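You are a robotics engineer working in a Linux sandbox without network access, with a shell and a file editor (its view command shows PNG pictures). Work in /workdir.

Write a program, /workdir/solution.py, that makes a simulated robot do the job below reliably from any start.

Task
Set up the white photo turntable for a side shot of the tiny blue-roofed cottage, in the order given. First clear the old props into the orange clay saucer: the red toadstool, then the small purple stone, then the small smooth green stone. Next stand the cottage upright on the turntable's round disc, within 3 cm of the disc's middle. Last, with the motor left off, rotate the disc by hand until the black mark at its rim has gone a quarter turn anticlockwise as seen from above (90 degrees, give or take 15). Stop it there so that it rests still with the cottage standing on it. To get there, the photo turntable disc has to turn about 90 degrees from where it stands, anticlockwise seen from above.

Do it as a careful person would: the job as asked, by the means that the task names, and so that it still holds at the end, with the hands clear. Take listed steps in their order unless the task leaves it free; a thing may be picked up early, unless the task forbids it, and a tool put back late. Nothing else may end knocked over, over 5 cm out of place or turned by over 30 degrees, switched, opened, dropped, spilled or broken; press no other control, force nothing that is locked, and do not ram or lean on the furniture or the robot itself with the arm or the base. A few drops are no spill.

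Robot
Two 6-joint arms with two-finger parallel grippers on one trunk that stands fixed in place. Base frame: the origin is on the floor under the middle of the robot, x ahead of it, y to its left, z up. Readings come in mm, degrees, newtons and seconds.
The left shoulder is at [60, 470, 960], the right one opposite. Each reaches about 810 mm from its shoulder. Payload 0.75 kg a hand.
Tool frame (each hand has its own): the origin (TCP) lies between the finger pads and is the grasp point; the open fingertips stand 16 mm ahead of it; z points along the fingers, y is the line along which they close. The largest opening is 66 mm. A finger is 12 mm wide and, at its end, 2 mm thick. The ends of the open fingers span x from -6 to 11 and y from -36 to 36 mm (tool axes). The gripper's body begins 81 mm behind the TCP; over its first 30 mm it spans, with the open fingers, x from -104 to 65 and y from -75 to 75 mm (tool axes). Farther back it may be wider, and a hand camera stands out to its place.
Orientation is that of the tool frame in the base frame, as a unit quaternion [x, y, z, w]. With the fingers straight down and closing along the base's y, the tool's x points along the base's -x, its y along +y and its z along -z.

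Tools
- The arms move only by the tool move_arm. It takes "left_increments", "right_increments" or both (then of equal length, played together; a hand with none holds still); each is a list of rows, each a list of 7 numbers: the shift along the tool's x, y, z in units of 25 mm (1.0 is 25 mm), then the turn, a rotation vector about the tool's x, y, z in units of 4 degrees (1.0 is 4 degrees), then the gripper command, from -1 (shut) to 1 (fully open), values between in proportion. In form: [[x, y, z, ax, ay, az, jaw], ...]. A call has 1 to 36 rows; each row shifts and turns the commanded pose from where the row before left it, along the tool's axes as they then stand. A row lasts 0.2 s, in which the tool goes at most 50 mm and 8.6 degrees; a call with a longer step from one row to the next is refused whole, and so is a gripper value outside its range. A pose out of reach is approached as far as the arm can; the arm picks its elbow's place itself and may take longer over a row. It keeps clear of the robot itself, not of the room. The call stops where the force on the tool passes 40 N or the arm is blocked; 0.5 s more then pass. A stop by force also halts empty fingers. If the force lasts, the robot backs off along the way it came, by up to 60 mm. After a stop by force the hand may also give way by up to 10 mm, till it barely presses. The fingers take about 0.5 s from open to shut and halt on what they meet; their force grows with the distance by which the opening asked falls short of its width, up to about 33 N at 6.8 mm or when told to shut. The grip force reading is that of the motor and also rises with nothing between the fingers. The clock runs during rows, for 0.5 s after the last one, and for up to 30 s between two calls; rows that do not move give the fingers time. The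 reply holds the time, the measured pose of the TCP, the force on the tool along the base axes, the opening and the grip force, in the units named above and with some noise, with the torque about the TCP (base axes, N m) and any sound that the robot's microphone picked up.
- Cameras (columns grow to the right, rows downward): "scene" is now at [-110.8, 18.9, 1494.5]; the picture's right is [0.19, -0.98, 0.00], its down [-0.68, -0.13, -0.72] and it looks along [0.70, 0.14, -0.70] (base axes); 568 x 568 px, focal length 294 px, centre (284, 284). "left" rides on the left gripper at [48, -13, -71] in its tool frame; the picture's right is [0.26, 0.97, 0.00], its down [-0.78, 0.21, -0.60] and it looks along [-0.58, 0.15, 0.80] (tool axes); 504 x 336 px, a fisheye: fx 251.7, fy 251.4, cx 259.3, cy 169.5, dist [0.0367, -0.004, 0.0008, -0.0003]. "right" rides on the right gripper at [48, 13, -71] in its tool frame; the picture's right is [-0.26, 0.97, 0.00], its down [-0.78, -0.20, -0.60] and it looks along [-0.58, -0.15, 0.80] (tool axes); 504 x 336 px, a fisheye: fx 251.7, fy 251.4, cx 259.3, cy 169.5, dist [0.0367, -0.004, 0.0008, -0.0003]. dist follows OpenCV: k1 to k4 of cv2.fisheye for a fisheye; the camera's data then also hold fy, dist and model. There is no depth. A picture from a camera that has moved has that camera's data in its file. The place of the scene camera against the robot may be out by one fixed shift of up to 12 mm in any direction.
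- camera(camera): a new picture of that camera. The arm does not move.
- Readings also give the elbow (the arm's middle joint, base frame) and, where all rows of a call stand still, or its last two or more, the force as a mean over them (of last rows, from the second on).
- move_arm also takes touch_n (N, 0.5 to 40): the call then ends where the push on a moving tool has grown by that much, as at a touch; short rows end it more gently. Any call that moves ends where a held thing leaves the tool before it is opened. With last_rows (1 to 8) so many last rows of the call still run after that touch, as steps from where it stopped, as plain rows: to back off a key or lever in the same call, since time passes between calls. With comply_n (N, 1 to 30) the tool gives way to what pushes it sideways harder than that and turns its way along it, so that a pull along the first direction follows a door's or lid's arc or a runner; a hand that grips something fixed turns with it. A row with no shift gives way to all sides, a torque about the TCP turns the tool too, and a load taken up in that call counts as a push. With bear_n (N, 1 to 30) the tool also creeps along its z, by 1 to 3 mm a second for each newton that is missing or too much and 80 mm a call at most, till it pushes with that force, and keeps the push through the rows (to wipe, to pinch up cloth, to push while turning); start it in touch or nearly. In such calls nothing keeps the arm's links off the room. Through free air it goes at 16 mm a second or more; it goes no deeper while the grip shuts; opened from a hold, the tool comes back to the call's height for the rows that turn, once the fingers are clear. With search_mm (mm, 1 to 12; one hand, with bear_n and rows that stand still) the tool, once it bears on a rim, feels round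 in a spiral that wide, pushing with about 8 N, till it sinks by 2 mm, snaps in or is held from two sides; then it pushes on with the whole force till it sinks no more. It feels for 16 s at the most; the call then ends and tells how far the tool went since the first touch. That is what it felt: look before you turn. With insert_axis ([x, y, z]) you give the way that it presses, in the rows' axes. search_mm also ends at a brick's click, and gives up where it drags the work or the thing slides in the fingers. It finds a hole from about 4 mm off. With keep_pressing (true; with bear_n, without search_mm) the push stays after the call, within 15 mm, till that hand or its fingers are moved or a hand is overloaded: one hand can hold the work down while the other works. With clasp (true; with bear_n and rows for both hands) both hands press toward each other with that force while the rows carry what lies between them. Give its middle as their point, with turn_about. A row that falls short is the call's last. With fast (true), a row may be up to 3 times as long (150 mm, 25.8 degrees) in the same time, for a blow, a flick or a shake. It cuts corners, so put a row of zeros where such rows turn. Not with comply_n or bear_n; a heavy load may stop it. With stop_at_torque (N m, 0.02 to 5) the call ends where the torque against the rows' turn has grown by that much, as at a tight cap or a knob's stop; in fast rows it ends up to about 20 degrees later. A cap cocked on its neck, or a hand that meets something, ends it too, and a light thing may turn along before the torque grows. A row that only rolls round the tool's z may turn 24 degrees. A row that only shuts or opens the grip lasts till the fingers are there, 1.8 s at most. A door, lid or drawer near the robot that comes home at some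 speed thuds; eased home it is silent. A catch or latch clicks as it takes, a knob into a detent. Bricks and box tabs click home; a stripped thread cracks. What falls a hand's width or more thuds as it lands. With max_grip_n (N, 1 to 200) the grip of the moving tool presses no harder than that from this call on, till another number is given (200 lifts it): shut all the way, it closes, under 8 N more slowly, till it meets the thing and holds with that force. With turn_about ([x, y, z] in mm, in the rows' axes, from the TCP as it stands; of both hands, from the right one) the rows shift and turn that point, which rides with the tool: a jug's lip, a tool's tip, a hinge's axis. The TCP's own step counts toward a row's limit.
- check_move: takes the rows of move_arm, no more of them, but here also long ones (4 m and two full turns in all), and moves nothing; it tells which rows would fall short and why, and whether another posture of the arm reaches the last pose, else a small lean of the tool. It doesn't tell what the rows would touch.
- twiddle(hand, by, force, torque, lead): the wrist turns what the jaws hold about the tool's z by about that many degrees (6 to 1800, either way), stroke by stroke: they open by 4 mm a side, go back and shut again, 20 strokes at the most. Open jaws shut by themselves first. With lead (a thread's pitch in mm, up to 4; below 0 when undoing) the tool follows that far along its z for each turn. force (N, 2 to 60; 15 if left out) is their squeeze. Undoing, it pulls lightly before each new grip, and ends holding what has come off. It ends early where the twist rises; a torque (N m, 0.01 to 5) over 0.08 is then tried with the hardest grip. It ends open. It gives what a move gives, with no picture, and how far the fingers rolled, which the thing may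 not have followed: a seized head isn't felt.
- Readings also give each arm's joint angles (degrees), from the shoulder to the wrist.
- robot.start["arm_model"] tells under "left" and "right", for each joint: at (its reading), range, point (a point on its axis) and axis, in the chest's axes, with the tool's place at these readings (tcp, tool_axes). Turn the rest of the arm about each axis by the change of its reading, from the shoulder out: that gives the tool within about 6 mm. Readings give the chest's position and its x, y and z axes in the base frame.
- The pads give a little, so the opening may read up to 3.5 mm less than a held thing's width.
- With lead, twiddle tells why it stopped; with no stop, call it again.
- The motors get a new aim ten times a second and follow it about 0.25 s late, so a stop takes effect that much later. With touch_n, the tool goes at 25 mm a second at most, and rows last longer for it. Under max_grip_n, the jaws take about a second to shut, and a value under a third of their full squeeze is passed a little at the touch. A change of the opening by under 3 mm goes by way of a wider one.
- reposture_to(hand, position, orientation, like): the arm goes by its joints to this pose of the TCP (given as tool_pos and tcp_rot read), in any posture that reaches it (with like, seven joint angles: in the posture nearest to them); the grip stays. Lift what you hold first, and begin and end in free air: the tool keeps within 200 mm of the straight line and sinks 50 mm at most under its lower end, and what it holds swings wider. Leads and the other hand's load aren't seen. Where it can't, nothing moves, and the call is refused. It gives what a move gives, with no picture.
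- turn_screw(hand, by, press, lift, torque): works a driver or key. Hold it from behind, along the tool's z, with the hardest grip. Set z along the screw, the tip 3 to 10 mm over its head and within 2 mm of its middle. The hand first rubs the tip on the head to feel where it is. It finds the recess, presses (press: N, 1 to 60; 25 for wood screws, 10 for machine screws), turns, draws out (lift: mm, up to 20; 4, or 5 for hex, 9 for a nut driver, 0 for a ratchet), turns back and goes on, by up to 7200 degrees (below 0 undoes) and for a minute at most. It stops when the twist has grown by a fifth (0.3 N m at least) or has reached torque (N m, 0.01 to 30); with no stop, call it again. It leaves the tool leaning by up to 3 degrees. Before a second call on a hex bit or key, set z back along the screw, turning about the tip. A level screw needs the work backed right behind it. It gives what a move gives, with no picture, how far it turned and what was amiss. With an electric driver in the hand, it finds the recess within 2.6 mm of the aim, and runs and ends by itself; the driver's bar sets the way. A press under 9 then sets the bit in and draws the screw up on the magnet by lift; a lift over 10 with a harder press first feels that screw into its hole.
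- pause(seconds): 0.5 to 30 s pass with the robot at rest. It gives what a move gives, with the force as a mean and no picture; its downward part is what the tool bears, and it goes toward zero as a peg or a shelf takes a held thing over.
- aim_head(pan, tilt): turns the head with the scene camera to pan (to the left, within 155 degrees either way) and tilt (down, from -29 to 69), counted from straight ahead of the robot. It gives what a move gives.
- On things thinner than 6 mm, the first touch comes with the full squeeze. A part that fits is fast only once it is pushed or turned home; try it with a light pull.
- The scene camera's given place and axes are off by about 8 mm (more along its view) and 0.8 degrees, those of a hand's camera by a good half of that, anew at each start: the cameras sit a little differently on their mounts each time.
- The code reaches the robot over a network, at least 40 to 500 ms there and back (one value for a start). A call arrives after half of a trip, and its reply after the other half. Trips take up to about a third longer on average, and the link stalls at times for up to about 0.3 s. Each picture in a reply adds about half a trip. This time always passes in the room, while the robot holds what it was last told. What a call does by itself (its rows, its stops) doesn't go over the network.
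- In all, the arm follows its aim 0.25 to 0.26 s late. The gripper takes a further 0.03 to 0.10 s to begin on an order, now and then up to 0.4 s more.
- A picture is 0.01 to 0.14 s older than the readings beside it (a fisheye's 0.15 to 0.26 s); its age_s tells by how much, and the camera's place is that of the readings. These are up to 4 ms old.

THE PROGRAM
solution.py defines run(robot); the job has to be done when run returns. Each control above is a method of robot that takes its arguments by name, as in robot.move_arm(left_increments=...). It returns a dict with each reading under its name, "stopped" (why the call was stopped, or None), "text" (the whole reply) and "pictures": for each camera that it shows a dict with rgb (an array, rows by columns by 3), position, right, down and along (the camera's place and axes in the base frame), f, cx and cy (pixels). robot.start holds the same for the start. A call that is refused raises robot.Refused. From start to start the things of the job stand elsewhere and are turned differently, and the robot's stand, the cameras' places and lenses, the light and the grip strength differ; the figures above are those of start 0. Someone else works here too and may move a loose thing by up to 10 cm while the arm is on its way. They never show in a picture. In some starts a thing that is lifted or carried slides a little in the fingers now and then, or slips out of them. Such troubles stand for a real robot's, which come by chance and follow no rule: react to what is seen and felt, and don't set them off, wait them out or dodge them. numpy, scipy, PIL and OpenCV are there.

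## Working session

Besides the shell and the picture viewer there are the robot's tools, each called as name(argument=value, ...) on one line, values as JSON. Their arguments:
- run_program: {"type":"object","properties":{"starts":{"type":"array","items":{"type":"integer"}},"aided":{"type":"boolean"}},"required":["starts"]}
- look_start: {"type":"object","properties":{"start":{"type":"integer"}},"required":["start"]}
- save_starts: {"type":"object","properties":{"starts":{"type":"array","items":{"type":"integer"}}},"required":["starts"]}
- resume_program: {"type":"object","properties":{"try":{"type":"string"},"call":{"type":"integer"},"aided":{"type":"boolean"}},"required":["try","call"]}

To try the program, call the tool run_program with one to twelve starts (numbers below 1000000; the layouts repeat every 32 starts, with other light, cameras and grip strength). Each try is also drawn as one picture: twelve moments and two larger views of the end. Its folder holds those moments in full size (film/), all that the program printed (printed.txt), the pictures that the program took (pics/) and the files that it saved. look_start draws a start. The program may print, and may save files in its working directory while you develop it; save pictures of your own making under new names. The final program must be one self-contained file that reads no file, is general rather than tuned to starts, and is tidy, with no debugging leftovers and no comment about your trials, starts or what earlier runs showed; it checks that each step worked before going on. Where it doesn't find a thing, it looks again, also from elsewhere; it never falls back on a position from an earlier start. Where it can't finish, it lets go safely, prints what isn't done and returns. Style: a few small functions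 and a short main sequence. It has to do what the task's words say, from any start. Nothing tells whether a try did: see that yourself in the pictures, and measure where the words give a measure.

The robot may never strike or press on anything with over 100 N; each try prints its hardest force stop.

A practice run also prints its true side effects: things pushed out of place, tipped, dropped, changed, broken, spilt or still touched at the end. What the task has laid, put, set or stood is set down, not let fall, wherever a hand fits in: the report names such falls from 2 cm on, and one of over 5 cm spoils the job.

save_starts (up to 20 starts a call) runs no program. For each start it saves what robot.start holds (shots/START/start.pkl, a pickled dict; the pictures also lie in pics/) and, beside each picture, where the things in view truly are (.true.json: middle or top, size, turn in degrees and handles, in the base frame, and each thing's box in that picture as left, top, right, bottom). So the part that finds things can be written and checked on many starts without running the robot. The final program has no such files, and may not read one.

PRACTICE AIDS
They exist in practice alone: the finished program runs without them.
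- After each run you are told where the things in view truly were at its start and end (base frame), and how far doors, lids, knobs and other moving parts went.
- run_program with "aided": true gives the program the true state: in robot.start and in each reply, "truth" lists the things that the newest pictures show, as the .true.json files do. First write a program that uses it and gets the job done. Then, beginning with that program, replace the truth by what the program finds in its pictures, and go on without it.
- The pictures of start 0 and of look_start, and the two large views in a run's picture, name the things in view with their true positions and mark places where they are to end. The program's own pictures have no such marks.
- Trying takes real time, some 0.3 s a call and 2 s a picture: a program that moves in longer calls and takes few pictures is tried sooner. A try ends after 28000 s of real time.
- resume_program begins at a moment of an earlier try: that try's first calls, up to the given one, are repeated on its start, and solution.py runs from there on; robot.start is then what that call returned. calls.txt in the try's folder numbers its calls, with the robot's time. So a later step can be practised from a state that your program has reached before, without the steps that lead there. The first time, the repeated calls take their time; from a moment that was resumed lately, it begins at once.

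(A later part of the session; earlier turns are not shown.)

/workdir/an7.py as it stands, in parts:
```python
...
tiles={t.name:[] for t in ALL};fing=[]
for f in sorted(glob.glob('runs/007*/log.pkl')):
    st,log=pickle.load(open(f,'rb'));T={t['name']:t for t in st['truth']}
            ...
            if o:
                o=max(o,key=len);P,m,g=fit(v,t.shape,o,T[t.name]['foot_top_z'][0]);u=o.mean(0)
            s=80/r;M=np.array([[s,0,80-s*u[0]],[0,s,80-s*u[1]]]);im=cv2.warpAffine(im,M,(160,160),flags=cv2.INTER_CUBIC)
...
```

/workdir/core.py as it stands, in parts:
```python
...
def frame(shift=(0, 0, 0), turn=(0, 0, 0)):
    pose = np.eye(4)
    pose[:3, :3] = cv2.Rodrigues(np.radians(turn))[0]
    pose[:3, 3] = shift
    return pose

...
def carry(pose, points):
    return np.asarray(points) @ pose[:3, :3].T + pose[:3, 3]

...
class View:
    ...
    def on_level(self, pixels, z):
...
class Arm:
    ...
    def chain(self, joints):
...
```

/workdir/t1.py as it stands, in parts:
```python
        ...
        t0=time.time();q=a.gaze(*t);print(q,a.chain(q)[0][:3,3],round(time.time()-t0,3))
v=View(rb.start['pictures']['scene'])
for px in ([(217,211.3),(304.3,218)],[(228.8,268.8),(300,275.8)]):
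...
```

View /workdir/v/a.png

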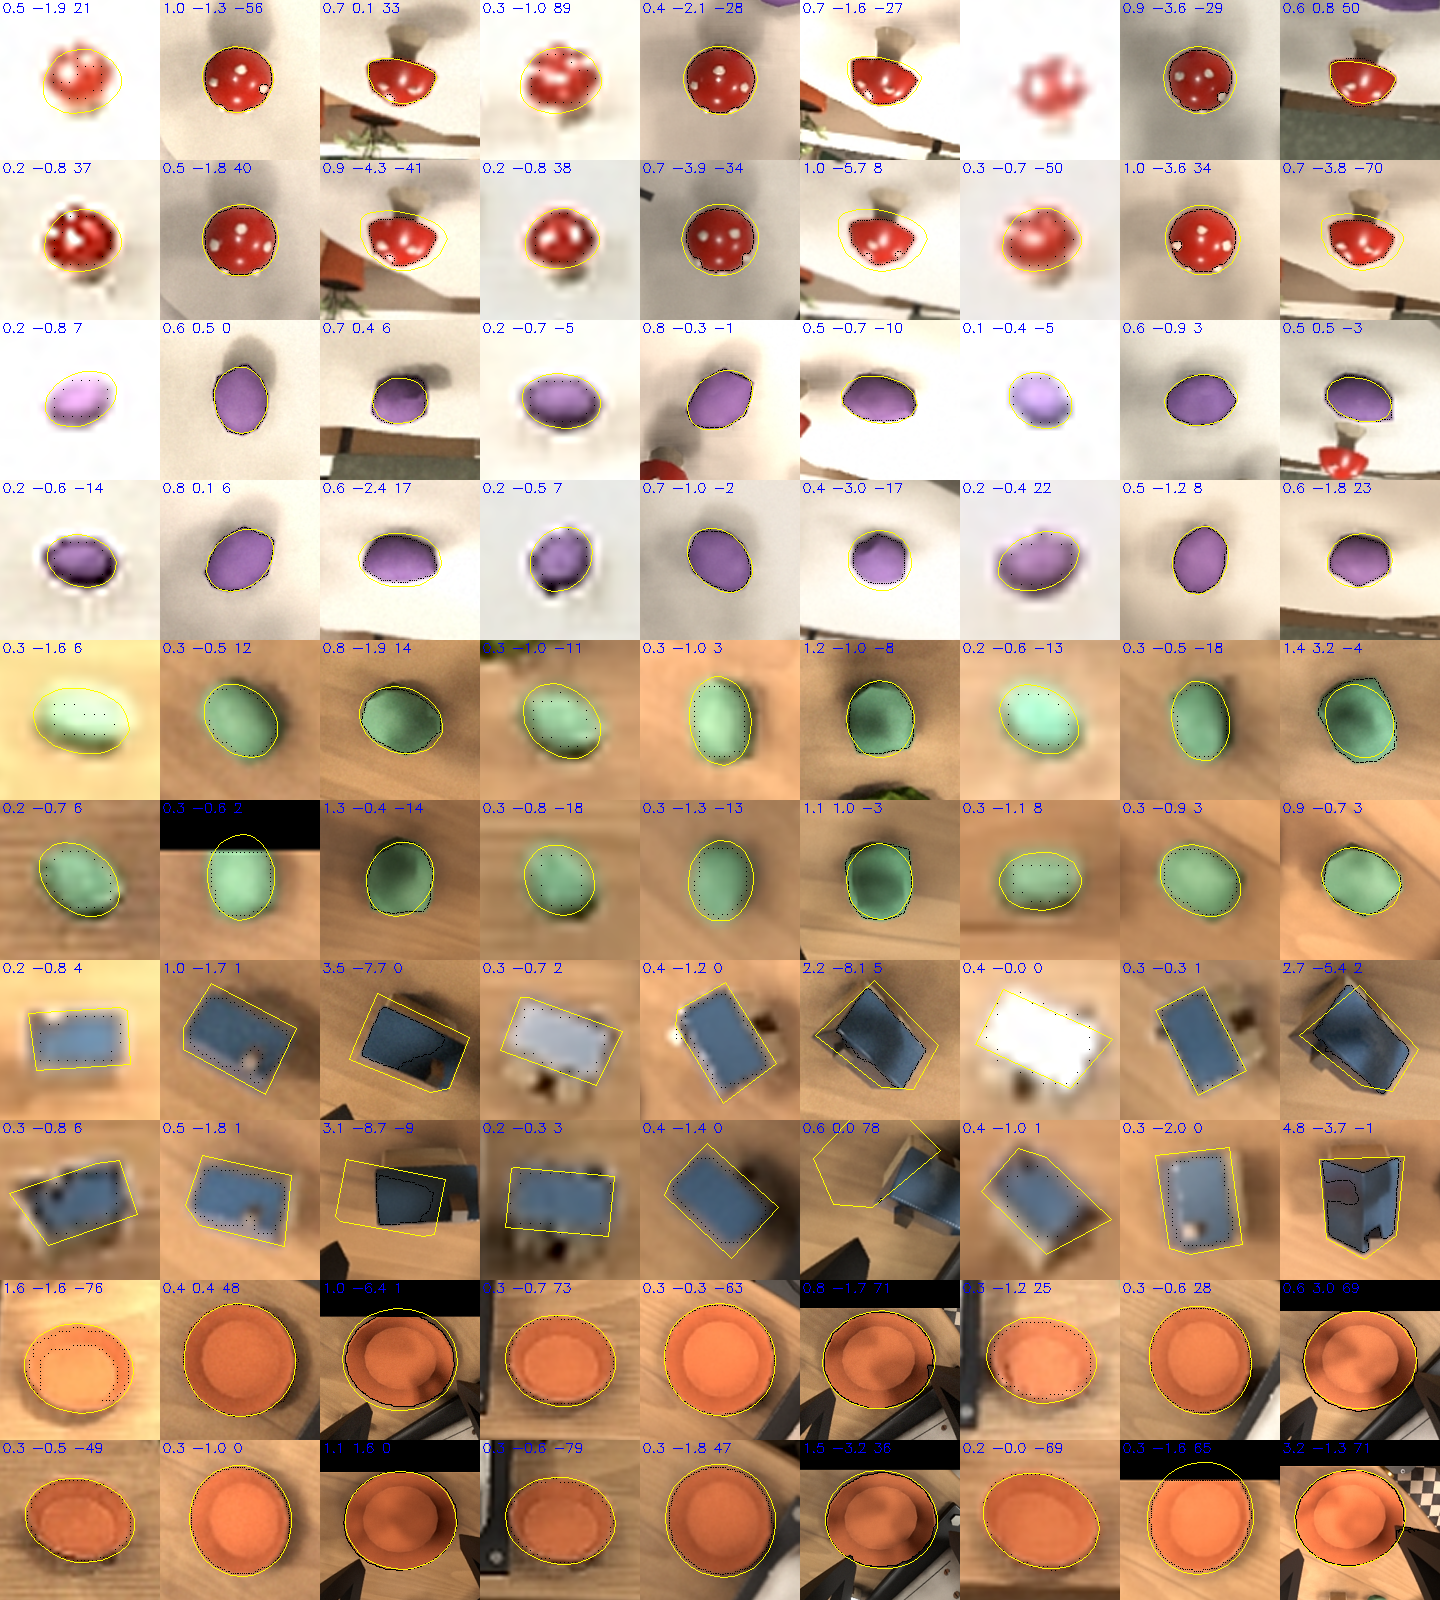

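View /workdir/v/b.png

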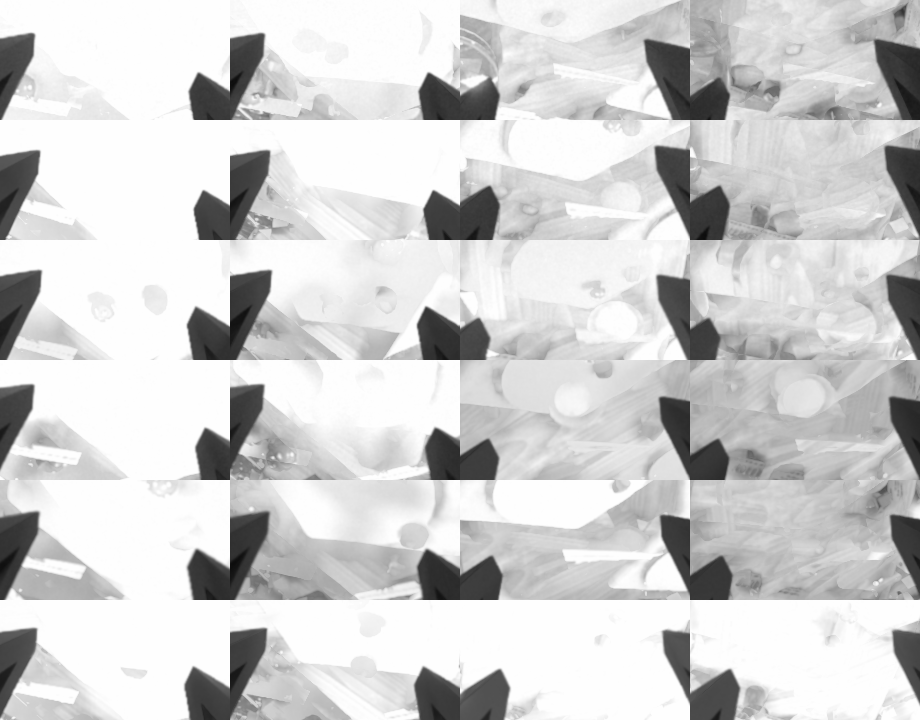

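```bash
cd /workdir; cat > see.py <<'E'
from core import *
from scipy.spatial import ConvexHull
from types import SimpleNamespace
def rings(*levels, squash=1.0):
    a = np.radians(np.arange(0, 360, 12))
    return np.vstack([np.c_[r * np.cos(a), squash * r * np.sin(a), 0 * a + z] for r, z in levels])
def pebble(l, w, h):
    return rings(*[(l / 2 * np.cos(a), h / 2 * (1 + np.sin(a))) for a in np.linspace(-1.2, 1.2, 7)], squash=w / l)
def Thing(name, shape, tint): return SimpleNamespace(name=name, shape=shape, tint=tint, middle=shape.mean(axis=0))
TOAD = Thing('clay toadstool', rings((13.5, 16), (12.5, 21), (9.5, 25.5), (5, 28.5)), lambda r, b: np.minimum(r + 1.1 * b - 0.08, r - b - 0.2) / 0.2)
AMET = Thing('tumbled amethyst', pebble(29, 21, 17), lambda r, b: np.minimum(r + 0.02, b - 0.06) / 0.1)
JADE = Thing('tumbled jade', pebble(33, 26, 18), lambda r, b: np.minimum(-r - 0.02, 0.27 - abs(b + 0.3)) / 0.12)
COTT = Thing('tiny cottage', np.array([(x, y, 36 - abs(y) * 14 / 15) for x in (-18, 18) for y in (-15, 0, 15)]), lambda r, b: np.minimum(b + 0.15, 0.12 - r) / 0.22)
SAUC = Thing('clay saucer', rings((46, 18), (46, 17), (34, 0)), lambda r, b: np.minimum(r - 0.35, -b - 0.15) / 0.16)
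ALL = [TOAD, AMET, JADE, COTT, SAUC]

def outlines(view, thing):
    tint = thing.tint(view.red, view.blue)
    for least in (0, 0.5, 1):
        mask = (tint > least) & ((view.light > 70) | (tint > 1) & (view.light > 25))
        for blob in cv2.findContours(mask.astype(np.uint8), cv2.RETR_LIST, cv2.CHAIN_APPROX_NONE)[0]:
            if cv2.contourArea(blob, True) < -8:
                filled = cv2.fillConvexPoly(np.zeros(mask.shape, np.uint8), cv2.convexHull(blob), 1)
                edge = cv2.findContours(filled, cv2.RETR_LIST, cv2.CHAIN_APPROX_NONE)[0][0][:, 0]
                yield edge, np.percentile(tint[filled > 0], 80)

def fit(view, shape, edge, level, yaws=(0, 45, 90, 135), free=False):
    edge = edge[(edge.min(axis=1) > 1) & (edge[:, 0] < view.light.shape[1] - 2)]
    if len(edge)<8: return frame(),99,99
    edge = edge[::len(edge) // 90 + 1]
    def pose(v): return frame((v[0], v[1], level + (v[4] if free else 0)), v[2] * Z)
    def misfit(v):
        sides = ConvexHull(view.pixels(carry(pose(v), shape))).equations
        return np.r_[(edge @ sides[:, :2].T + sides[:, 2]).max(axis=1) + .5 - v[3], (20 if free else 2) * v[3]]
    x, y, _ = view.on_level(edge.mean(axis=0), level + shape[:, 2].mean())
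    best = min((least_squares(misfit, (x, y, yaw, 0.01) + (0.01,) * free, loss='cauchy', f_scale=1.5, ftol=1e-3) for yaw in yaws), key=lambda f: f.cost)
    return pose(best.x), np.abs(best.fun[:-1]).mean(), best.x[3]

TIPS = np.array([(6.5, -34, 16), (6.5, 34, 16)])
def fingertips(views, tool):
    light, found = np.max([v.light for v in views], axis=0), []
    for tip in TIPS:
        at, base = views[0].pixels(carry(tool, [tip, tip * (0, 1.1, 0)]))
        pixels = np.mgrid[-40:41, -40:41].reshape(2, -1).T + at.astype(int)
        shade = light[pixels[:, 1], pixels[:, 0]]
        dark = pixels[shade < 0.6 * np.percentile(shade, 3) + 0.4 * np.percentile(shade, 70)]
        found.append(dark[np.argsort(dark @ (base - at))[:5]].mean(axis=0))
    return np.array(found)
E
cat > an8.py <<'E'
from see import *
import pickle,types,glob,sys
np.set_printoptions(precision=1,suppress=True,linewidth=200)
tips=[];OUT=[]
for f in sorted(glob.glob('runs/007*/log.pkl')):
    st,log=pickle.load(open(f,'rb'));T={t['name']:t for t in st['truth']};rb=types.SimpleNamespace(start=st);A={h:Arm(rb,h) for h in('left','right')}
    obs=[]
    for h,a in A.items(): a.mount=np.linalg.inv(a.pose)@View(st['pictures'][h]).pose
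    for i,e in enumerate(log):
        v=e['v']=View(e['pic']);e['given']=v.pose
        for k,t in enumerate(ALL):
            c=np.array(T[t.name]['centre']);lv=T[t.name]['foot_top_z'][0];exp=ConvexHull(v.pixels(t.shape+[c[0],c[1],lv])).volume
            o=[(fit(v,t.shape,x,lv,(0,) if t in(TOAD,SAUC) else (0,60,120)),x) for x,s in outlines(v,t) if s>.9 and np.linalg.norm(v.on_level(x.mean(0),c[2])-c)<70 and .4<cv2.contourArea(x)/exp<1.6]
            if o:
                (P,m,g),x=min(o,key=lambda a:a[0][1]+.3*abs(a[0][2]))
                if m<.25+.03*exp**.5: obs.append((i,k,v.pixels(carry(P,t.middle)),lv+t.middle[2],x,lv))
    tp={}
    for h,a in A.items():
        es=[e for e in log if e['h']==h and e['tag']=='tour'];tp[h]=(es[0],fingertips([e['v'] for e in es],a.chain(es[0]['q'])[0]))
        v=View(es[0]['pic']);v.pose=frame(turn=(180,0,0))@a.mount;tips.append((v.on_level(tp[h][1],-16)*[1,-1,-1]).ravel())
    def setp(x):
        for e in log:
            if e['h']=='scene': e['v'].pose=e['given']@frame(x[:3],x[3:6])
            else:
                y=x[6:20] if e['h']=='left' else x[20:34];a=A[e['h']];q=e['q']
                P,pt=a.chain(q)
                dq=y[:6]+[0,y[12]*np.linalg.norm((pt[4]-pt[1])[:2])/500,0,0,y[13]*np.hypot(*P[:2,2]),0]
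                e['tool']=a.chain(q+dq)[0];e['v'].pose=e['tool']@a.mount@frame(y[6:9],y[9:12])
    SAG=float(sys.argv[1])
    pri=np.r_[[10]*3,[.7]*3,([2.5]*6+[4]*3+[.4]*3+[SAG]*2)*2,[100]*10]
    L0=np.array([T[t.name]['centre'][:2] for t in ALL])
    def res(x,use):
        setp(x);Lm=L0+x[34:].reshape(5,2)
        r=[(log[i]['v'].pixels(np.r_[Lm[k],z])-u)*(2.5 if log[i]['h']=='scene' else 1) for i,k,u,z,_,_ in use]
        r+=[(e['v'].pixels(carry(e['tool'],TIPS))-u).ravel() for e,u in tp.values()]
        return np.concatenate(r+[x/pri])
    use=[o for o in obs if log[o[0]]['tag'] in('tour','scene')]
    x=least_squares(res,np.zeros(44)+1e-3,args=(use,),loss='soft_l1',f_scale=2,x_scale=pri).x
    r=res(x,use)[:-52]
    print(f[5:17],len(use),'res',np.abs(r).mean().round(2),np.abs(r).max().round(1),'L',x[6:20],'R',x[20:34],'\n  marks',x[34:])
    s='  '
    for i,k,u,z,edge,lv in obs:
        if log[i]['tag']==ALL[k].name and log[i-1]['tag']==log[i]['tag']!=log[i-2]['tag']:
            v=log[i]['v'];s+=' %s %s z%.1f'%(ALL[k].name[-4:],v.on_level(u,z)[:2]-L0[k]-x[34:].reshape(5,2)[k],fit(v,ALL[k].shape,edge,lv,free=True)[0][2,3]-lv)
    print(s)
    pickle.dump([(e['v'].pose,e.get('tool')) for e in log],open(f.replace('log','cal'),'wb'))
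print(np.mean(tips,0),np.std(tips,0))
E
time python3 an8.py 2; python3 an8.py .01 | grep -v res
```

```text
007_start26/ 47 res 0.32 2.3 L [-0.3 -0.7  0.9 -2.2  0.  -1.2  2.   1.7  0.4  0.1  0.2  0.   0.4  0. ] R [ 2.3  0.8 -1.  -3.2 -3.3  0.6  5.1 -0.3 -4.8 -0.   0.2  0.2  0.   0.1] 
  marks [-0.1  7.6 -0.4  9.9  6.1  9.2  2.   7.9  4.3  7.2]
   tool [0.5 0.3] z-2.1 hyst [ 1.3 -1.1] z1.4 jade [0.4 0.4] z0.8 tage [-0.5 -0.7] z-14.6 ucer [-0.6 -0. ] z0.0
007_start37/ 47 res 0.25 1.0 L [-0.7 -0.2  0.3  2.6 -0.6  1.5 -0.3  2.7  0.7  0.2  0.2 -0.   0.1  0.1] R [-0.7 -0.1  0.4  1.6  0.4  1.9  3.3  3.4  1.9 -0.2 -0.  -0.1  0.1 -0.2] 
  marks [-0.8 -2.3 -0.6 -2.9 -3.8  0.1 -4.2 -0.4 -2.2 -1.1]
   tool [ 0.8 -0.2] z0.7 hyst [ 0.6 -0.8] z3.5 jade [0.6 0.1] z-2.2 tage [-0.5  2. ] z-18.5 ucer [1.  1.3] z-1.3
007_start48/ 47 res 0.31 2.0 L [-0.7  0.2  0.4  0.9  1.1 -0.3  0.5  4.2 -5.2 -0.1  0.1  0.  -0.8  0.7] R [-0.1  0.1 -1.   0.9  1.8  1.8  3.9 -1.1  9.4  0.4  0.3  0.   0.1 -0.1] 
  marks [-4.8  1.5 -4.8  1.2 -1.9  2.3 -3.1  3.2 -3.3  1.9]
   tool [ 2.2 -2. ] z5.6 hyst [ 1.3 -1.7] z7.3 jade [0.6 0.1] z7.2 ucer [ 1.3 -0.3] z-1.5
007_start53/ 53 res 0.28 1.1 L [ 0.6  0.1 -0.2 -1.2 -1.7 -2.1  0.2  1.7  3.7  0.3 -0.  -0.3 -0.1 -0.1] R [-1.  -0.5  0.2  2.7 -1.4  4.7  1.2 -1.8  4.3  0.6  0.   0.1  0.5  0.2] 
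  marks [ 5.  -0.   5.1 -0.5  3.9  0.6  1.2 -0.7  3.   0.7]
   tool [ 0.1 -0.6] z1.9 hyst [ 0.2 -0.9] z2.3 jade [0.7 1.2] z-3.3 ucer [1.1 0. ] z-2.1
007_start61/ 43 res 0.24 0.7 L [-0.8 -0.3  0.5  1.5 -3.6 -2.4 -0.3  1.4 -4.6 -0.2  0.4  0.2  0.2 -0.1] R [-1.3  0.  -0.7  4.5 -2.3  1.1 -0.1 -1.2  2.9 -0.1  0.5  0.3  0.1  0.1] 
  marks [10.5  1.9 11.2  1.2 10.6  3.1  9.2  3.3 10.7  2.1]
   tool [ 0.6 -0.1] z2.0 hyst [-0.1 -0.2] z6.2 jade [1.2 0.8] z6.9 tage [2.8 2.3] z-6.8 ucer [1.4 1.5] z-0.2
007_start62/ 50 res 0.34 1.1 L [ 1.   0.1  0.2 -0.4 -2.2 -0.8  3.8  4.4 -4.2  0.6 -0.  -0.2 -0.5 -0.1] R [-1.3 -0.4  0.1  1.3  1.8 -2.2  0.1  1.3 -0.2 -0.2 -0.3 -0.2  0.2  0.1] 
  marks [ 2.2 -4.4  4.1 -5.  -0.9 -5.1 -2.8 -4.1 -2.8 -4.2]
   tool [ 0.4 -1.1] z5.3 hyst [ 0.1 -1.8] z7.6 jade [-0.3  1.5] z0.8 tage [0.8 0.4] z-5.3 ucer [0.6 2.7] z-0.1
[  8.1 -36.   16.    8.   31.9  16. ] [1.8 2.7 0.  1.7 2.4 0. ]
  marks [0.5 7.1 0.3 9.4 6.5 8.6 2.4 7.4 4.7 6.7]
   tool [ 0.6 -0. ] z-1.5 hyst [ 1.4 -1.3] z2.4 jade [0.4 0.4] z0.9 tage [-0.5 -0.7] z-14.4 ucer [-0.5  0. ] z0.1
  marks [-0.6 -2.2 -0.4 -2.8 -3.3  0.2 -3.8 -0.2 -1.9 -0.9]
   tool [ 0.8 -0.3] z0.9 hyst [ 0.7 -0.8] z3.7 jade [0.9 0.2] z-2.1 tage [-0.2  2.1] z-18.5 ucer [1.2 1.6] z-1.1
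  marks [-5.5  2.3 -5.6  1.9 -2.1  3.  -3.4  4.2 -3.6  2.4]
   tool [ 1.1 -1.2] z3.8 hyst [ 0.3 -1.1] z6.4 jade [0.8 0.1] z7.3 ucer [ 1.5 -0. ] z-1.4
  marks [ 4.8  0.3  4.9 -0.2  3.8  1.   0.9 -0.3  2.8  1.1]
   tool [ 0.1 -0.6] z1.7 hyst [ 0.2 -0.9] z2.1 jade [1.1 1.3] z-3.4 ucer [1.8 0.3] z-1.8
  marks [10.6  1.9 11.3  1.2 10.7  3.1  9.2  3.2 10.7  2.1]
   tool [ 0.9 -0.4] z2.3 hyst [ 0.2 -0.4] z6.6 jade [1.4 0.8] z7.1 tage [3.  2.3] z7.5 ucer [1.5 1.5] z-0.1
  marks [ 1.6 -4.   3.5 -4.6 -1.4 -4.6 -3.3 -3.5 -3.1 -3.5]
   tool [ 0.2 -0.9] z4.5 hyst [-0.1 -1.7] z6.7 jade [0.  1.7] z0.9 tage [1.3 0.5] z-5.3 ucer [0.9 2.7] z-0.2
[  8.1 -36.   16.    8.   31.9  16. ] [1.8 2.7 0.  1.7 2.4 0. ]
real	1m4.710s
user	1m12.326s
sys	0m3.082s
```

```bash
cd /workdir && ls && cat core.py
```

```text
__pycache__
an1.py
an2.py
an3.py
an4.py
an5.py
an6.py
an7.py
an8.py
cam.py
core.py
kin.py
mont.py
pics
runs
see.py
shots
solution.py
start0
t1.py
tab.py
v
z.py
import cv2
import numpy as np
from scipy.optimize import least_squares
from scipy.spatial import cKDTree
from scipy.spatial.transform import Rotation

BENCH, DISC = 880.0, 988.0
X, Y, Z = np.eye(3)
SHOULDER, ELBOW, WRIST = 1, 2, 4
JOINTS = [0, 1, 3, 4, 5, 6]

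def frame(shift=(0, 0, 0), turn=(0, 0, 0)):
    pose = np.eye(4)
    pose[:3, :3] = cv2.Rodrigues(np.radians(turn))[0]
    pose[:3, 3] = shift
    return pose

def turn_of(pose):
    return Rotation.from_matrix(pose[:3, :3]).as_rotvec(degrees=True)

def carry(pose, points):
    return np.asarray(points) @ pose[:3, :3].T + pose[:3, 3]

def bearing(v):
    return np.degrees(np.arctan2(v[1], v[0]))

def hand_pose(point, heading, lean):
    return frame(point, heading * Z) @ frame(turn=(180 - lean) * Y)

class View:
    def __init__(self, picture):
        self.pose = frame(picture['position'])
        self.pose[:3, :3] = np.column_stack([picture[k] for k in ('right', 'down', 'along')])
        self.focal = np.array([picture['f'], picture.get('fy', picture['f'])])
        self.centre = np.array([picture['cx'], picture['cy']])
        self.lens = np.append(picture['dist'][::-1], 1) if 'dist' in picture else None
        self.rgb = cv2.GaussianBlur(picture['rgb'].astype(np.float32), (0, 0), 0.7)
        r, g, b = cv2.split(np.log(self.rgb + 8))
        self.red, self.blue, self.light = r - g, b - g, self.rgb.max(axis=2)

    def pixels(self, points):
        v = (np.asarray(points) - self.pose[:3, 3]) @ self.pose[:3, :3]
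        side = np.linalg.norm(v[..., :2], axis=-1, keepdims=True) + 1e-9
        angle = np.minimum(np.arctan2(side, v[..., 2:]), 1.5)
        radius = np.tan(angle) if self.lens is None else angle * np.polyval(self.lens, angle ** 2)
        return v[..., :2] / side * radius * self.focal + self.centre

    def on_level(self, pixels, z):
        v = (np.asarray(pixels) - self.centre) / self.focal
        radius = np.linalg.norm(v, axis=-1, keepdims=True) + 1e-9
        angle = np.arctan(radius)
        for _ in range(0 if self.lens is None else 6):
            angle = radius / np.polyval(self.lens, angle ** 2)
        rays = np.concatenate([v / radius * np.sin(angle), np.cos(angle)], axis=-1) @ self.pose[:3, :3].T
        return self.pose[:3, 3] + rays * (z - self.pose[2, 3]) / np.minimum(rays[..., 2:], -1e-3)

    def sample(self, image, points):
        at = np.clip(np.rint(self.pixels(points)), 0, np.array(image.shape[1::-1]) - 1).astype(int)
        return image[at[..., 1], at[..., 0]]

class Arm:
    def __init__(self, robot, hand):
        self.robot, self.hand, self.opening = robot, hand, 66.0
        model, chest = robot.start['arm_model'][hand], np.array(robot.start['chest position'])
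        self.axes, self.zero, self.limits, points = (np.array(model[k])[JOINTS] for k in ('axis', 'at', 'range', 'point'))
        self.points, self.tool = points + chest, frame(model['tcp'] + chest)
        self.tool[:3, :3] = np.transpose(model['tool_axes'])
        self.shoulder = self.points[SHOULDER]
        self.offset = np.zeros(6)
        self.read(robot.start)
        self.aim = self.joints

    def chain(self, joints):
        pose, points = np.eye(4), []
        for axis, point, angle in zip(self.axes, self.points, joints - self.zero):
            points.append(carry(pose, point))
            step = frame(point, axis * angle)
            step[:3, 3] -= step[:3, :3] @ point
            pose = pose @ step
        return pose @ self.tool, points

    def solve(self, pose, start=(0, 20, 70, 0, 80, 0), shoulder=None, bend=28):
        def error(joints):
            got = np.linalg.inv(pose) @ self.chain(joints)[0]
            held = 0 if shoulder is None else 30 * (joints[SHOULDER] - shoulder)
            return np.r_[got[:3, 3], 0.4 * turn_of(got), held, 5 * max(0, bend - joints[ELBOW])]
        return least_squares(error, np.add(start, 1e-3), x_scale=10, xtol=1e-5, ftol=1e-5, gtol=1e-4).x

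    def read(self, reply):
        pose = frame(reply[self.hand + '_tool_pos'], Rotation.from_quat(reply[self.hand + '_tcp_rot']).as_rotvec(degrees=True))
        self.joints = self.solve(pose, np.array(reply[self.hand + '_joint angles'])[JOINTS], bend=0)
        self.pose = self.chain(self.joints + self.offset)[0]
        self.width, self.stopped = reply[self.hand + '_gripper_width'], reply['stopped']

    def play(self, aims, pace=30, rest=0):
        rows = []
        for aim in aims:
            ends = [self.chain(q)[0] for q in np.linspace(self.aim, aim, 9)]
            steps = [np.linalg.inv(a) @ b for a, b in zip(ends, ends[1:])]
            count = int(8 * max(max(np.linalg.norm(s[:3, 3]) / pace, np.linalg.norm(turn_of(s)) / 8) for s in steps)) + 1
            ends = [self.chain(q)[0] for q in np.linspace(self.aim, aim, count + 1)]
            steps = [np.linalg.inv(a) @ b for a, b in zip(ends, ends[1:])]
            rows += [np.r_[s[:3, 3] / 25, turn_of(s) / 4] for s in steps]
            self.aim = aim
        rows = [[*map(float, row), self.opening / 33 - 1] for row in rows + [np.zeros(6)] * rest]
        for first in range(0, len(rows), 36):
            self.read(self.robot.move_arm(**{self.hand + '_increments': rows[first:first + 36]}))
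            if self.stopped:
                print('STOP',self.stopped)
                self.aim = self.joints
                return

    def lead(self, joints):
        goal = joints - self.offset
        rising = goal < self.joints - 0.3
        return goal - np.where(rising, (0, 2.2, 1.2, 0, 0, 0), (0, 0.3, 0, 0, 0, 0))

    def jump(self, joints):
        self.aim = self.lead(joints)
        pose = self.chain(self.aim)[0]
        self.read(self.robot.reposture_to(hand=self.hand, position=pose[:3, 3].tolist(), like=np.insert(self.aim, 2, 0).tolist(),
                                          orientation=Rotation.from_matrix(pose[:3, :3]).as_quat().tolist()))

    def park(self):
        self.jump(np.array([-25., -22, 75, 0, 100, 0]))

    def gaze(self, target, back, swing, roll, height):
        heading = bearing(target - self.shoulder) + swing
        reach = np.clip(np.linalg.norm((target - self.shoulder)[:2]) - back, 250, 540)
        eye = carry(frame(self.shoulder * (1, 1, 0), heading * Z), (reach, 0, height))
        pose, sight = hand_pose(eye, heading, 0), (target - eye) / np.linalg.norm(target - eye)
        sight = sight @ pose[:3, :3]
        tip = np.cross(Z, sight)
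        tip *= np.degrees(np.arccos(sight[2])) / (np.linalg.norm(tip) + 1e-9)
        return self.solve(pose @ frame(turn=tip) @ frame(turn=roll * Z) @ frame(turn=14 * Y))
```

```bash
cd /workdir && cat see.py && cat an8.py && cat solution.py
```

```text
from core import *
from scipy.spatial import ConvexHull
from types import SimpleNamespace
def rings(*levels, squash=1.0):
    a = np.radians(np.arange(0, 360, 12))
    return np.vstack([np.c_[r * np.cos(a), squash * r * np.sin(a), 0 * a + z] for r, z in levels])
def pebble(l, w, h):
    return rings(*[(l / 2 * np.cos(a), h / 2 * (1 + np.sin(a))) for a in np.linspace(-1.2, 1.2, 7)], squash=w / l)
def Thing(name, shape, tint): return SimpleNamespace(name=name, shape=shape, tint=tint, middle=shape.mean(axis=0))
TOAD = Thing('clay toadstool', rings((13.5, 16), (12.5, 21), (9.5, 25.5), (5, 28.5)), lambda r, b: np.minimum(r + 1.1 * b - 0.08, r - b - 0.2) / 0.2)
AMET = Thing('tumbled amethyst', pebble(29, 21, 17), lambda r, b: np.minimum(r + 0.02, b - 0.06) / 0.1)
JADE = Thing('tumbled jade', pebble(33, 26, 18), lambda r, b: np.minimum(-r - 0.02, 0.27 - abs(b + 0.3)) / 0.12)
COTT = Thing('tiny cottage', np.array([(x, y, 36 - abs(y) * 14 / 15) for x in (-18, 18) for y in (-15, 0, 15)]), lambda r, b: np.minimum(b + 0.15, 0.12 - r) / 0.22)
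SAUC = Thing('clay saucer', rings((46, 18), (46, 17), (34, 0)), lambda r, b: np.minimum(r - 0.35, -b - 0.15) / 0.16)
ALL = [TOAD, AMET, JADE, COTT, SAUC]

def outlines(view, thing):
    tint = thing.tint(view.red, view.blue)
    for least in (0, 0.5, 1):
        mask = (tint > least) & ((view.light > 70) | (tint > 1) & (view.light > 25))
        for blob in cv2.findContours(mask.astype(np.uint8), cv2.RETR_LIST, cv2.CHAIN_APPROX_NONE)[0]:
            if cv2.contourArea(blob, True) < -8:
                filled = cv2.fillConvexPoly(np.zeros(mask.shape, np.uint8), cv2.convexHull(blob), 1)
                edge = cv2.findContours(filled, cv2.RETR_LIST, cv2.CHAIN_APPROX_NONE)[0][0][:, 0]
                yield edge, np.percentile(tint[filled > 0], 80)

def fit(view, shape, edge, level, yaws=(0, 45, 90, 135), free=False):
    edge = edge[(edge.min(axis=1) > 1) & (edge[:, 0] < view.light.shape[1] - 2)]
    if len(edge)<8: return frame(),99,99
    edge = edge[::len(edge) // 90 + 1]
    def pose(v): return frame((v[0], v[1], level + (v[4] if free else 0)), v[2] * Z)
    def misfit(v):
        sides = ConvexHull(view.pixels(carry(pose(v), shape))).equations
        return np.r_[(edge @ sides[:, :2].T + sides[:, 2]).max(axis=1) + .5 - v[3], (20 if free else 2) * v[3]]
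    x, y, _ = view.on_level(edge.mean(axis=0), level + shape[:, 2].mean())
    best = min((least_squares(misfit, (x, y, yaw, 0.01) + (0.01,) * free, loss='cauchy', f_scale=1.5, ftol=1e-3) for yaw in yaws), key=lambda f: f.cost)
    return pose(best.x), np.abs(best.fun[:-1]).mean(), best.x[3]

TIPS = np.array([(6.5, -34, 16), (6.5, 34, 16)])
def fingertips(views, tool):
    light, found = np.max([v.light for v in views], axis=0), []
    for tip in TIPS:
        at, base = views[0].pixels(carry(tool, [tip, tip * (0, 1.1, 0)]))
        pixels = np.mgrid[-40:41, -40:41].reshape(2, -1).T + at.astype(int)
        shade = light[pixels[:, 1], pixels[:, 0]]
        dark = pixels[shade < 0.6 * np.percentile(shade, 3) + 0.4 * np.percentile(shade, 70)]
        found.append(dark[np.argsort(dark @ (base - at))[:5]].mean(axis=0))
    return np.array(found)
from see import *
import pickle,types,glob,sys
np.set_printoptions(precision=1,suppress=True,linewidth=200)
tips=[];OUT=[]
for f in sorted(glob.glob('runs/007*/log.pkl')):
    st,log=pickle.load(open(f,'rb'));T={t['name']:t for t in st['truth']};rb=types.SimpleNamespace(start=st);A={h:Arm(rb,h) for h in('left','right')}
    obs=[]
    for h,a in A.items(): a.mount=np.linalg.inv(a.pose)@View(st['pictures'][h]).pose
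    for i,e in enumerate(log):
        v=e['v']=View(e['pic']);e['given']=v.pose
        for k,t in enumerate(ALL):
            c=np.array(T[t.name]['centre']);lv=T[t.name]['foot_top_z'][0];exp=ConvexHull(v.pixels(t.shape+[c[0],c[1],lv])).volume
            o=[(fit(v,t.shape,x,lv,(0,) if t in(TOAD,SAUC) else (0,60,120)),x) for x,s in outlines(v,t) if s>.9 and np.linalg.norm(v.on_level(x.mean(0),c[2])-c)<70 and .4<cv2.contourArea(x)/exp<1.6]
            if o:
                (P,m,g),x=min(o,key=lambda a:a[0][1]+.3*abs(a[0][2]))
                if m<.25+.03*exp**.5: obs.append((i,k,v.pixels(carry(P,t.middle)),lv+t.middle[2],x,lv))
    tp={}
    for h,a in A.items():
        es=[e for e in log if e['h']==h and e['tag']=='tour'];tp[h]=(es[0],fingertips([e['v'] for e in es],a.chain(es[0]['q'])[0]))
        v=View(es[0]['pic']);v.pose=frame(turn=(180,0,0))@a.mount;tips.append((v.on_level(tp[h][1],-16)*[1,-1,-1]).ravel())
    def setp(x):
        for e in log:
            if e['h']=='scene': e['v'].pose=e['given']@frame(x[:3],x[3:6])
            else:
                y=x[6:20] if e['h']=='left' else x[20:34];a=A[e['h']];q=e['q']
                P,pt=a.chain(q)
                dq=y[:6]+[0,y[12]*np.linalg.norm((pt[4]-pt[1])[:2])/500,0,0,y[13]*np.hypot(*P[:2,2]),0]
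                e['tool']=a.chain(q+dq)[0];e['v'].pose=e['tool']@a.mount@frame(y[6:9],y[9:12])
    SAG=float(sys.argv[1])
    pri=np.r_[[10]*3,[.7]*3,([2.5]*6+[4]*3+[.4]*3+[SAG]*2)*2,[100]*10]
    L0=np.array([T[t.name]['centre'][:2] for t in ALL])
    def res(x,use):
        setp(x);Lm=L0+x[34:].reshape(5,2)
        r=[(log[i]['v'].pixels(np.r_[Lm[k],z])-u)*(2.5 if log[i]['h']=='scene' else 1) for i,k,u,z,_,_ in use]
        r+=[(e['v'].pixels(carry(e['tool'],TIPS))-u).ravel() for e,u in tp.values()]
        return np.concatenate(r+[x/pri])
    use=[o for o in obs if log[o[0]]['tag'] in('tour','scene')]
    x=least_squares(res,np.zeros(44)+1e-3,args=(use,),loss='soft_l1',f_scale=2,x_scale=pri).x
    r=res(x,use)[:-52]
    print(f[5:17],len(use),'res',np.abs(r).mean().round(2),np.abs(r).max().round(1),'L',x[6:20],'R',x[20:34],'\n  marks',x[34:])
    s='  '
    for i,k,u,z,edge,lv in obs:
        if log[i]['tag']==ALL[k].name and log[i-1]['tag']==log[i]['tag']!=log[i-2]['tag']:
            v=log[i]['v'];s+=' %s %s z%.1f'%(ALL[k].name[-4:],v.on_level(u,z)[:2]-L0[k]-x[34:].reshape(5,2)[k],fit(v,ALL[k].shape,edge,lv,free=True)[0][2,3]-lv)
    print(s)
    pickle.dump([(e['v'].pose,e.get('tool')) for e in log],open(f.replace('log','cal'),'wb'))
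print(np.mean(tips,0),np.std(tips,0))
import sys; sys.path.insert(0,'/workdir')
from core import *
import pickle
def run(robot):
    T={t['name']:np.array(t.get('centre',t.get('top'))) for t in robot.start['truth']}
    C=T['turntable disc'];B=C+[-50,-330,-108]
    L,R=Arm(robot,'left'),Arm(robot,'right');log=[]
    def shot(tag,a,q=None):
        if a: a.read(robot.pause(seconds=.5))
        h=a.hand if a else 'scene';r=robot.camera(camera=h)
        log.append(dict(tag=tag,h=h,pic=r['pictures'][h],truth=r['truth'],q=a and a.joints,want=q,aim=a and a.aim,w=a and a.width))
    L.park();R.park();robot.aim_head(pan=2,tilt=46);shot('scene',None)
    for a,tour in ((L,[(C,170,8,0,1170),(C,60,0,70,1110),(C,90,-8,-70,1130),(B,280,0,0,1170),(B,100,0,-70,1170),(B,150,-10,70,1170)]),
                   (R,[(B,220,0,0,1180),(B,60,0,-70,1160),(B,100,12,70,1160),(C,250,0,0,1160),(B,140,-6,30,1170)])):
        for t in tour:
            q=a.gaze(*t);a.jump(q);shot('tour',a,q)
        for n in (['clay toadstool','tumbled amethyst'] if a is L else ['tumbled jade','tiny cottage','clay saucer']):
            p=T[n]*[1,1,0];hd=bearing(p-a.shoulder)+(-35 if a is L else 0);z=988 if a is L else 880
            q=a.solve(hand_pose(p+1150*Z,hd,10));a.play([a.lead(q)])
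            for dz in (120,60):
                q=a.solve(hand_pose(p+(z+dz)*Z,hd,10));a.play([a.lead(q)]);shot(n,a,q)
            if a is L:
                d=carry(frame(turn=(hd+35)*Z),X)
                q=a.solve(hand_pose(p+1050*Z-80*d,hd+35,0));a.play([a.lead(q)])
                q=a.solve(hand_pose(p+1050*Z-80*d,hd+35,50));a.play([a.lead(q)]);shot(n,a,q)
            q=a.solve(hand_pose(p+1150*Z,hd,10));a.play([a.lead(q)])
        a.park()
    shot('scene',None)
    pickle.dump((robot.start,log),open('log.pkl','wb'))
```

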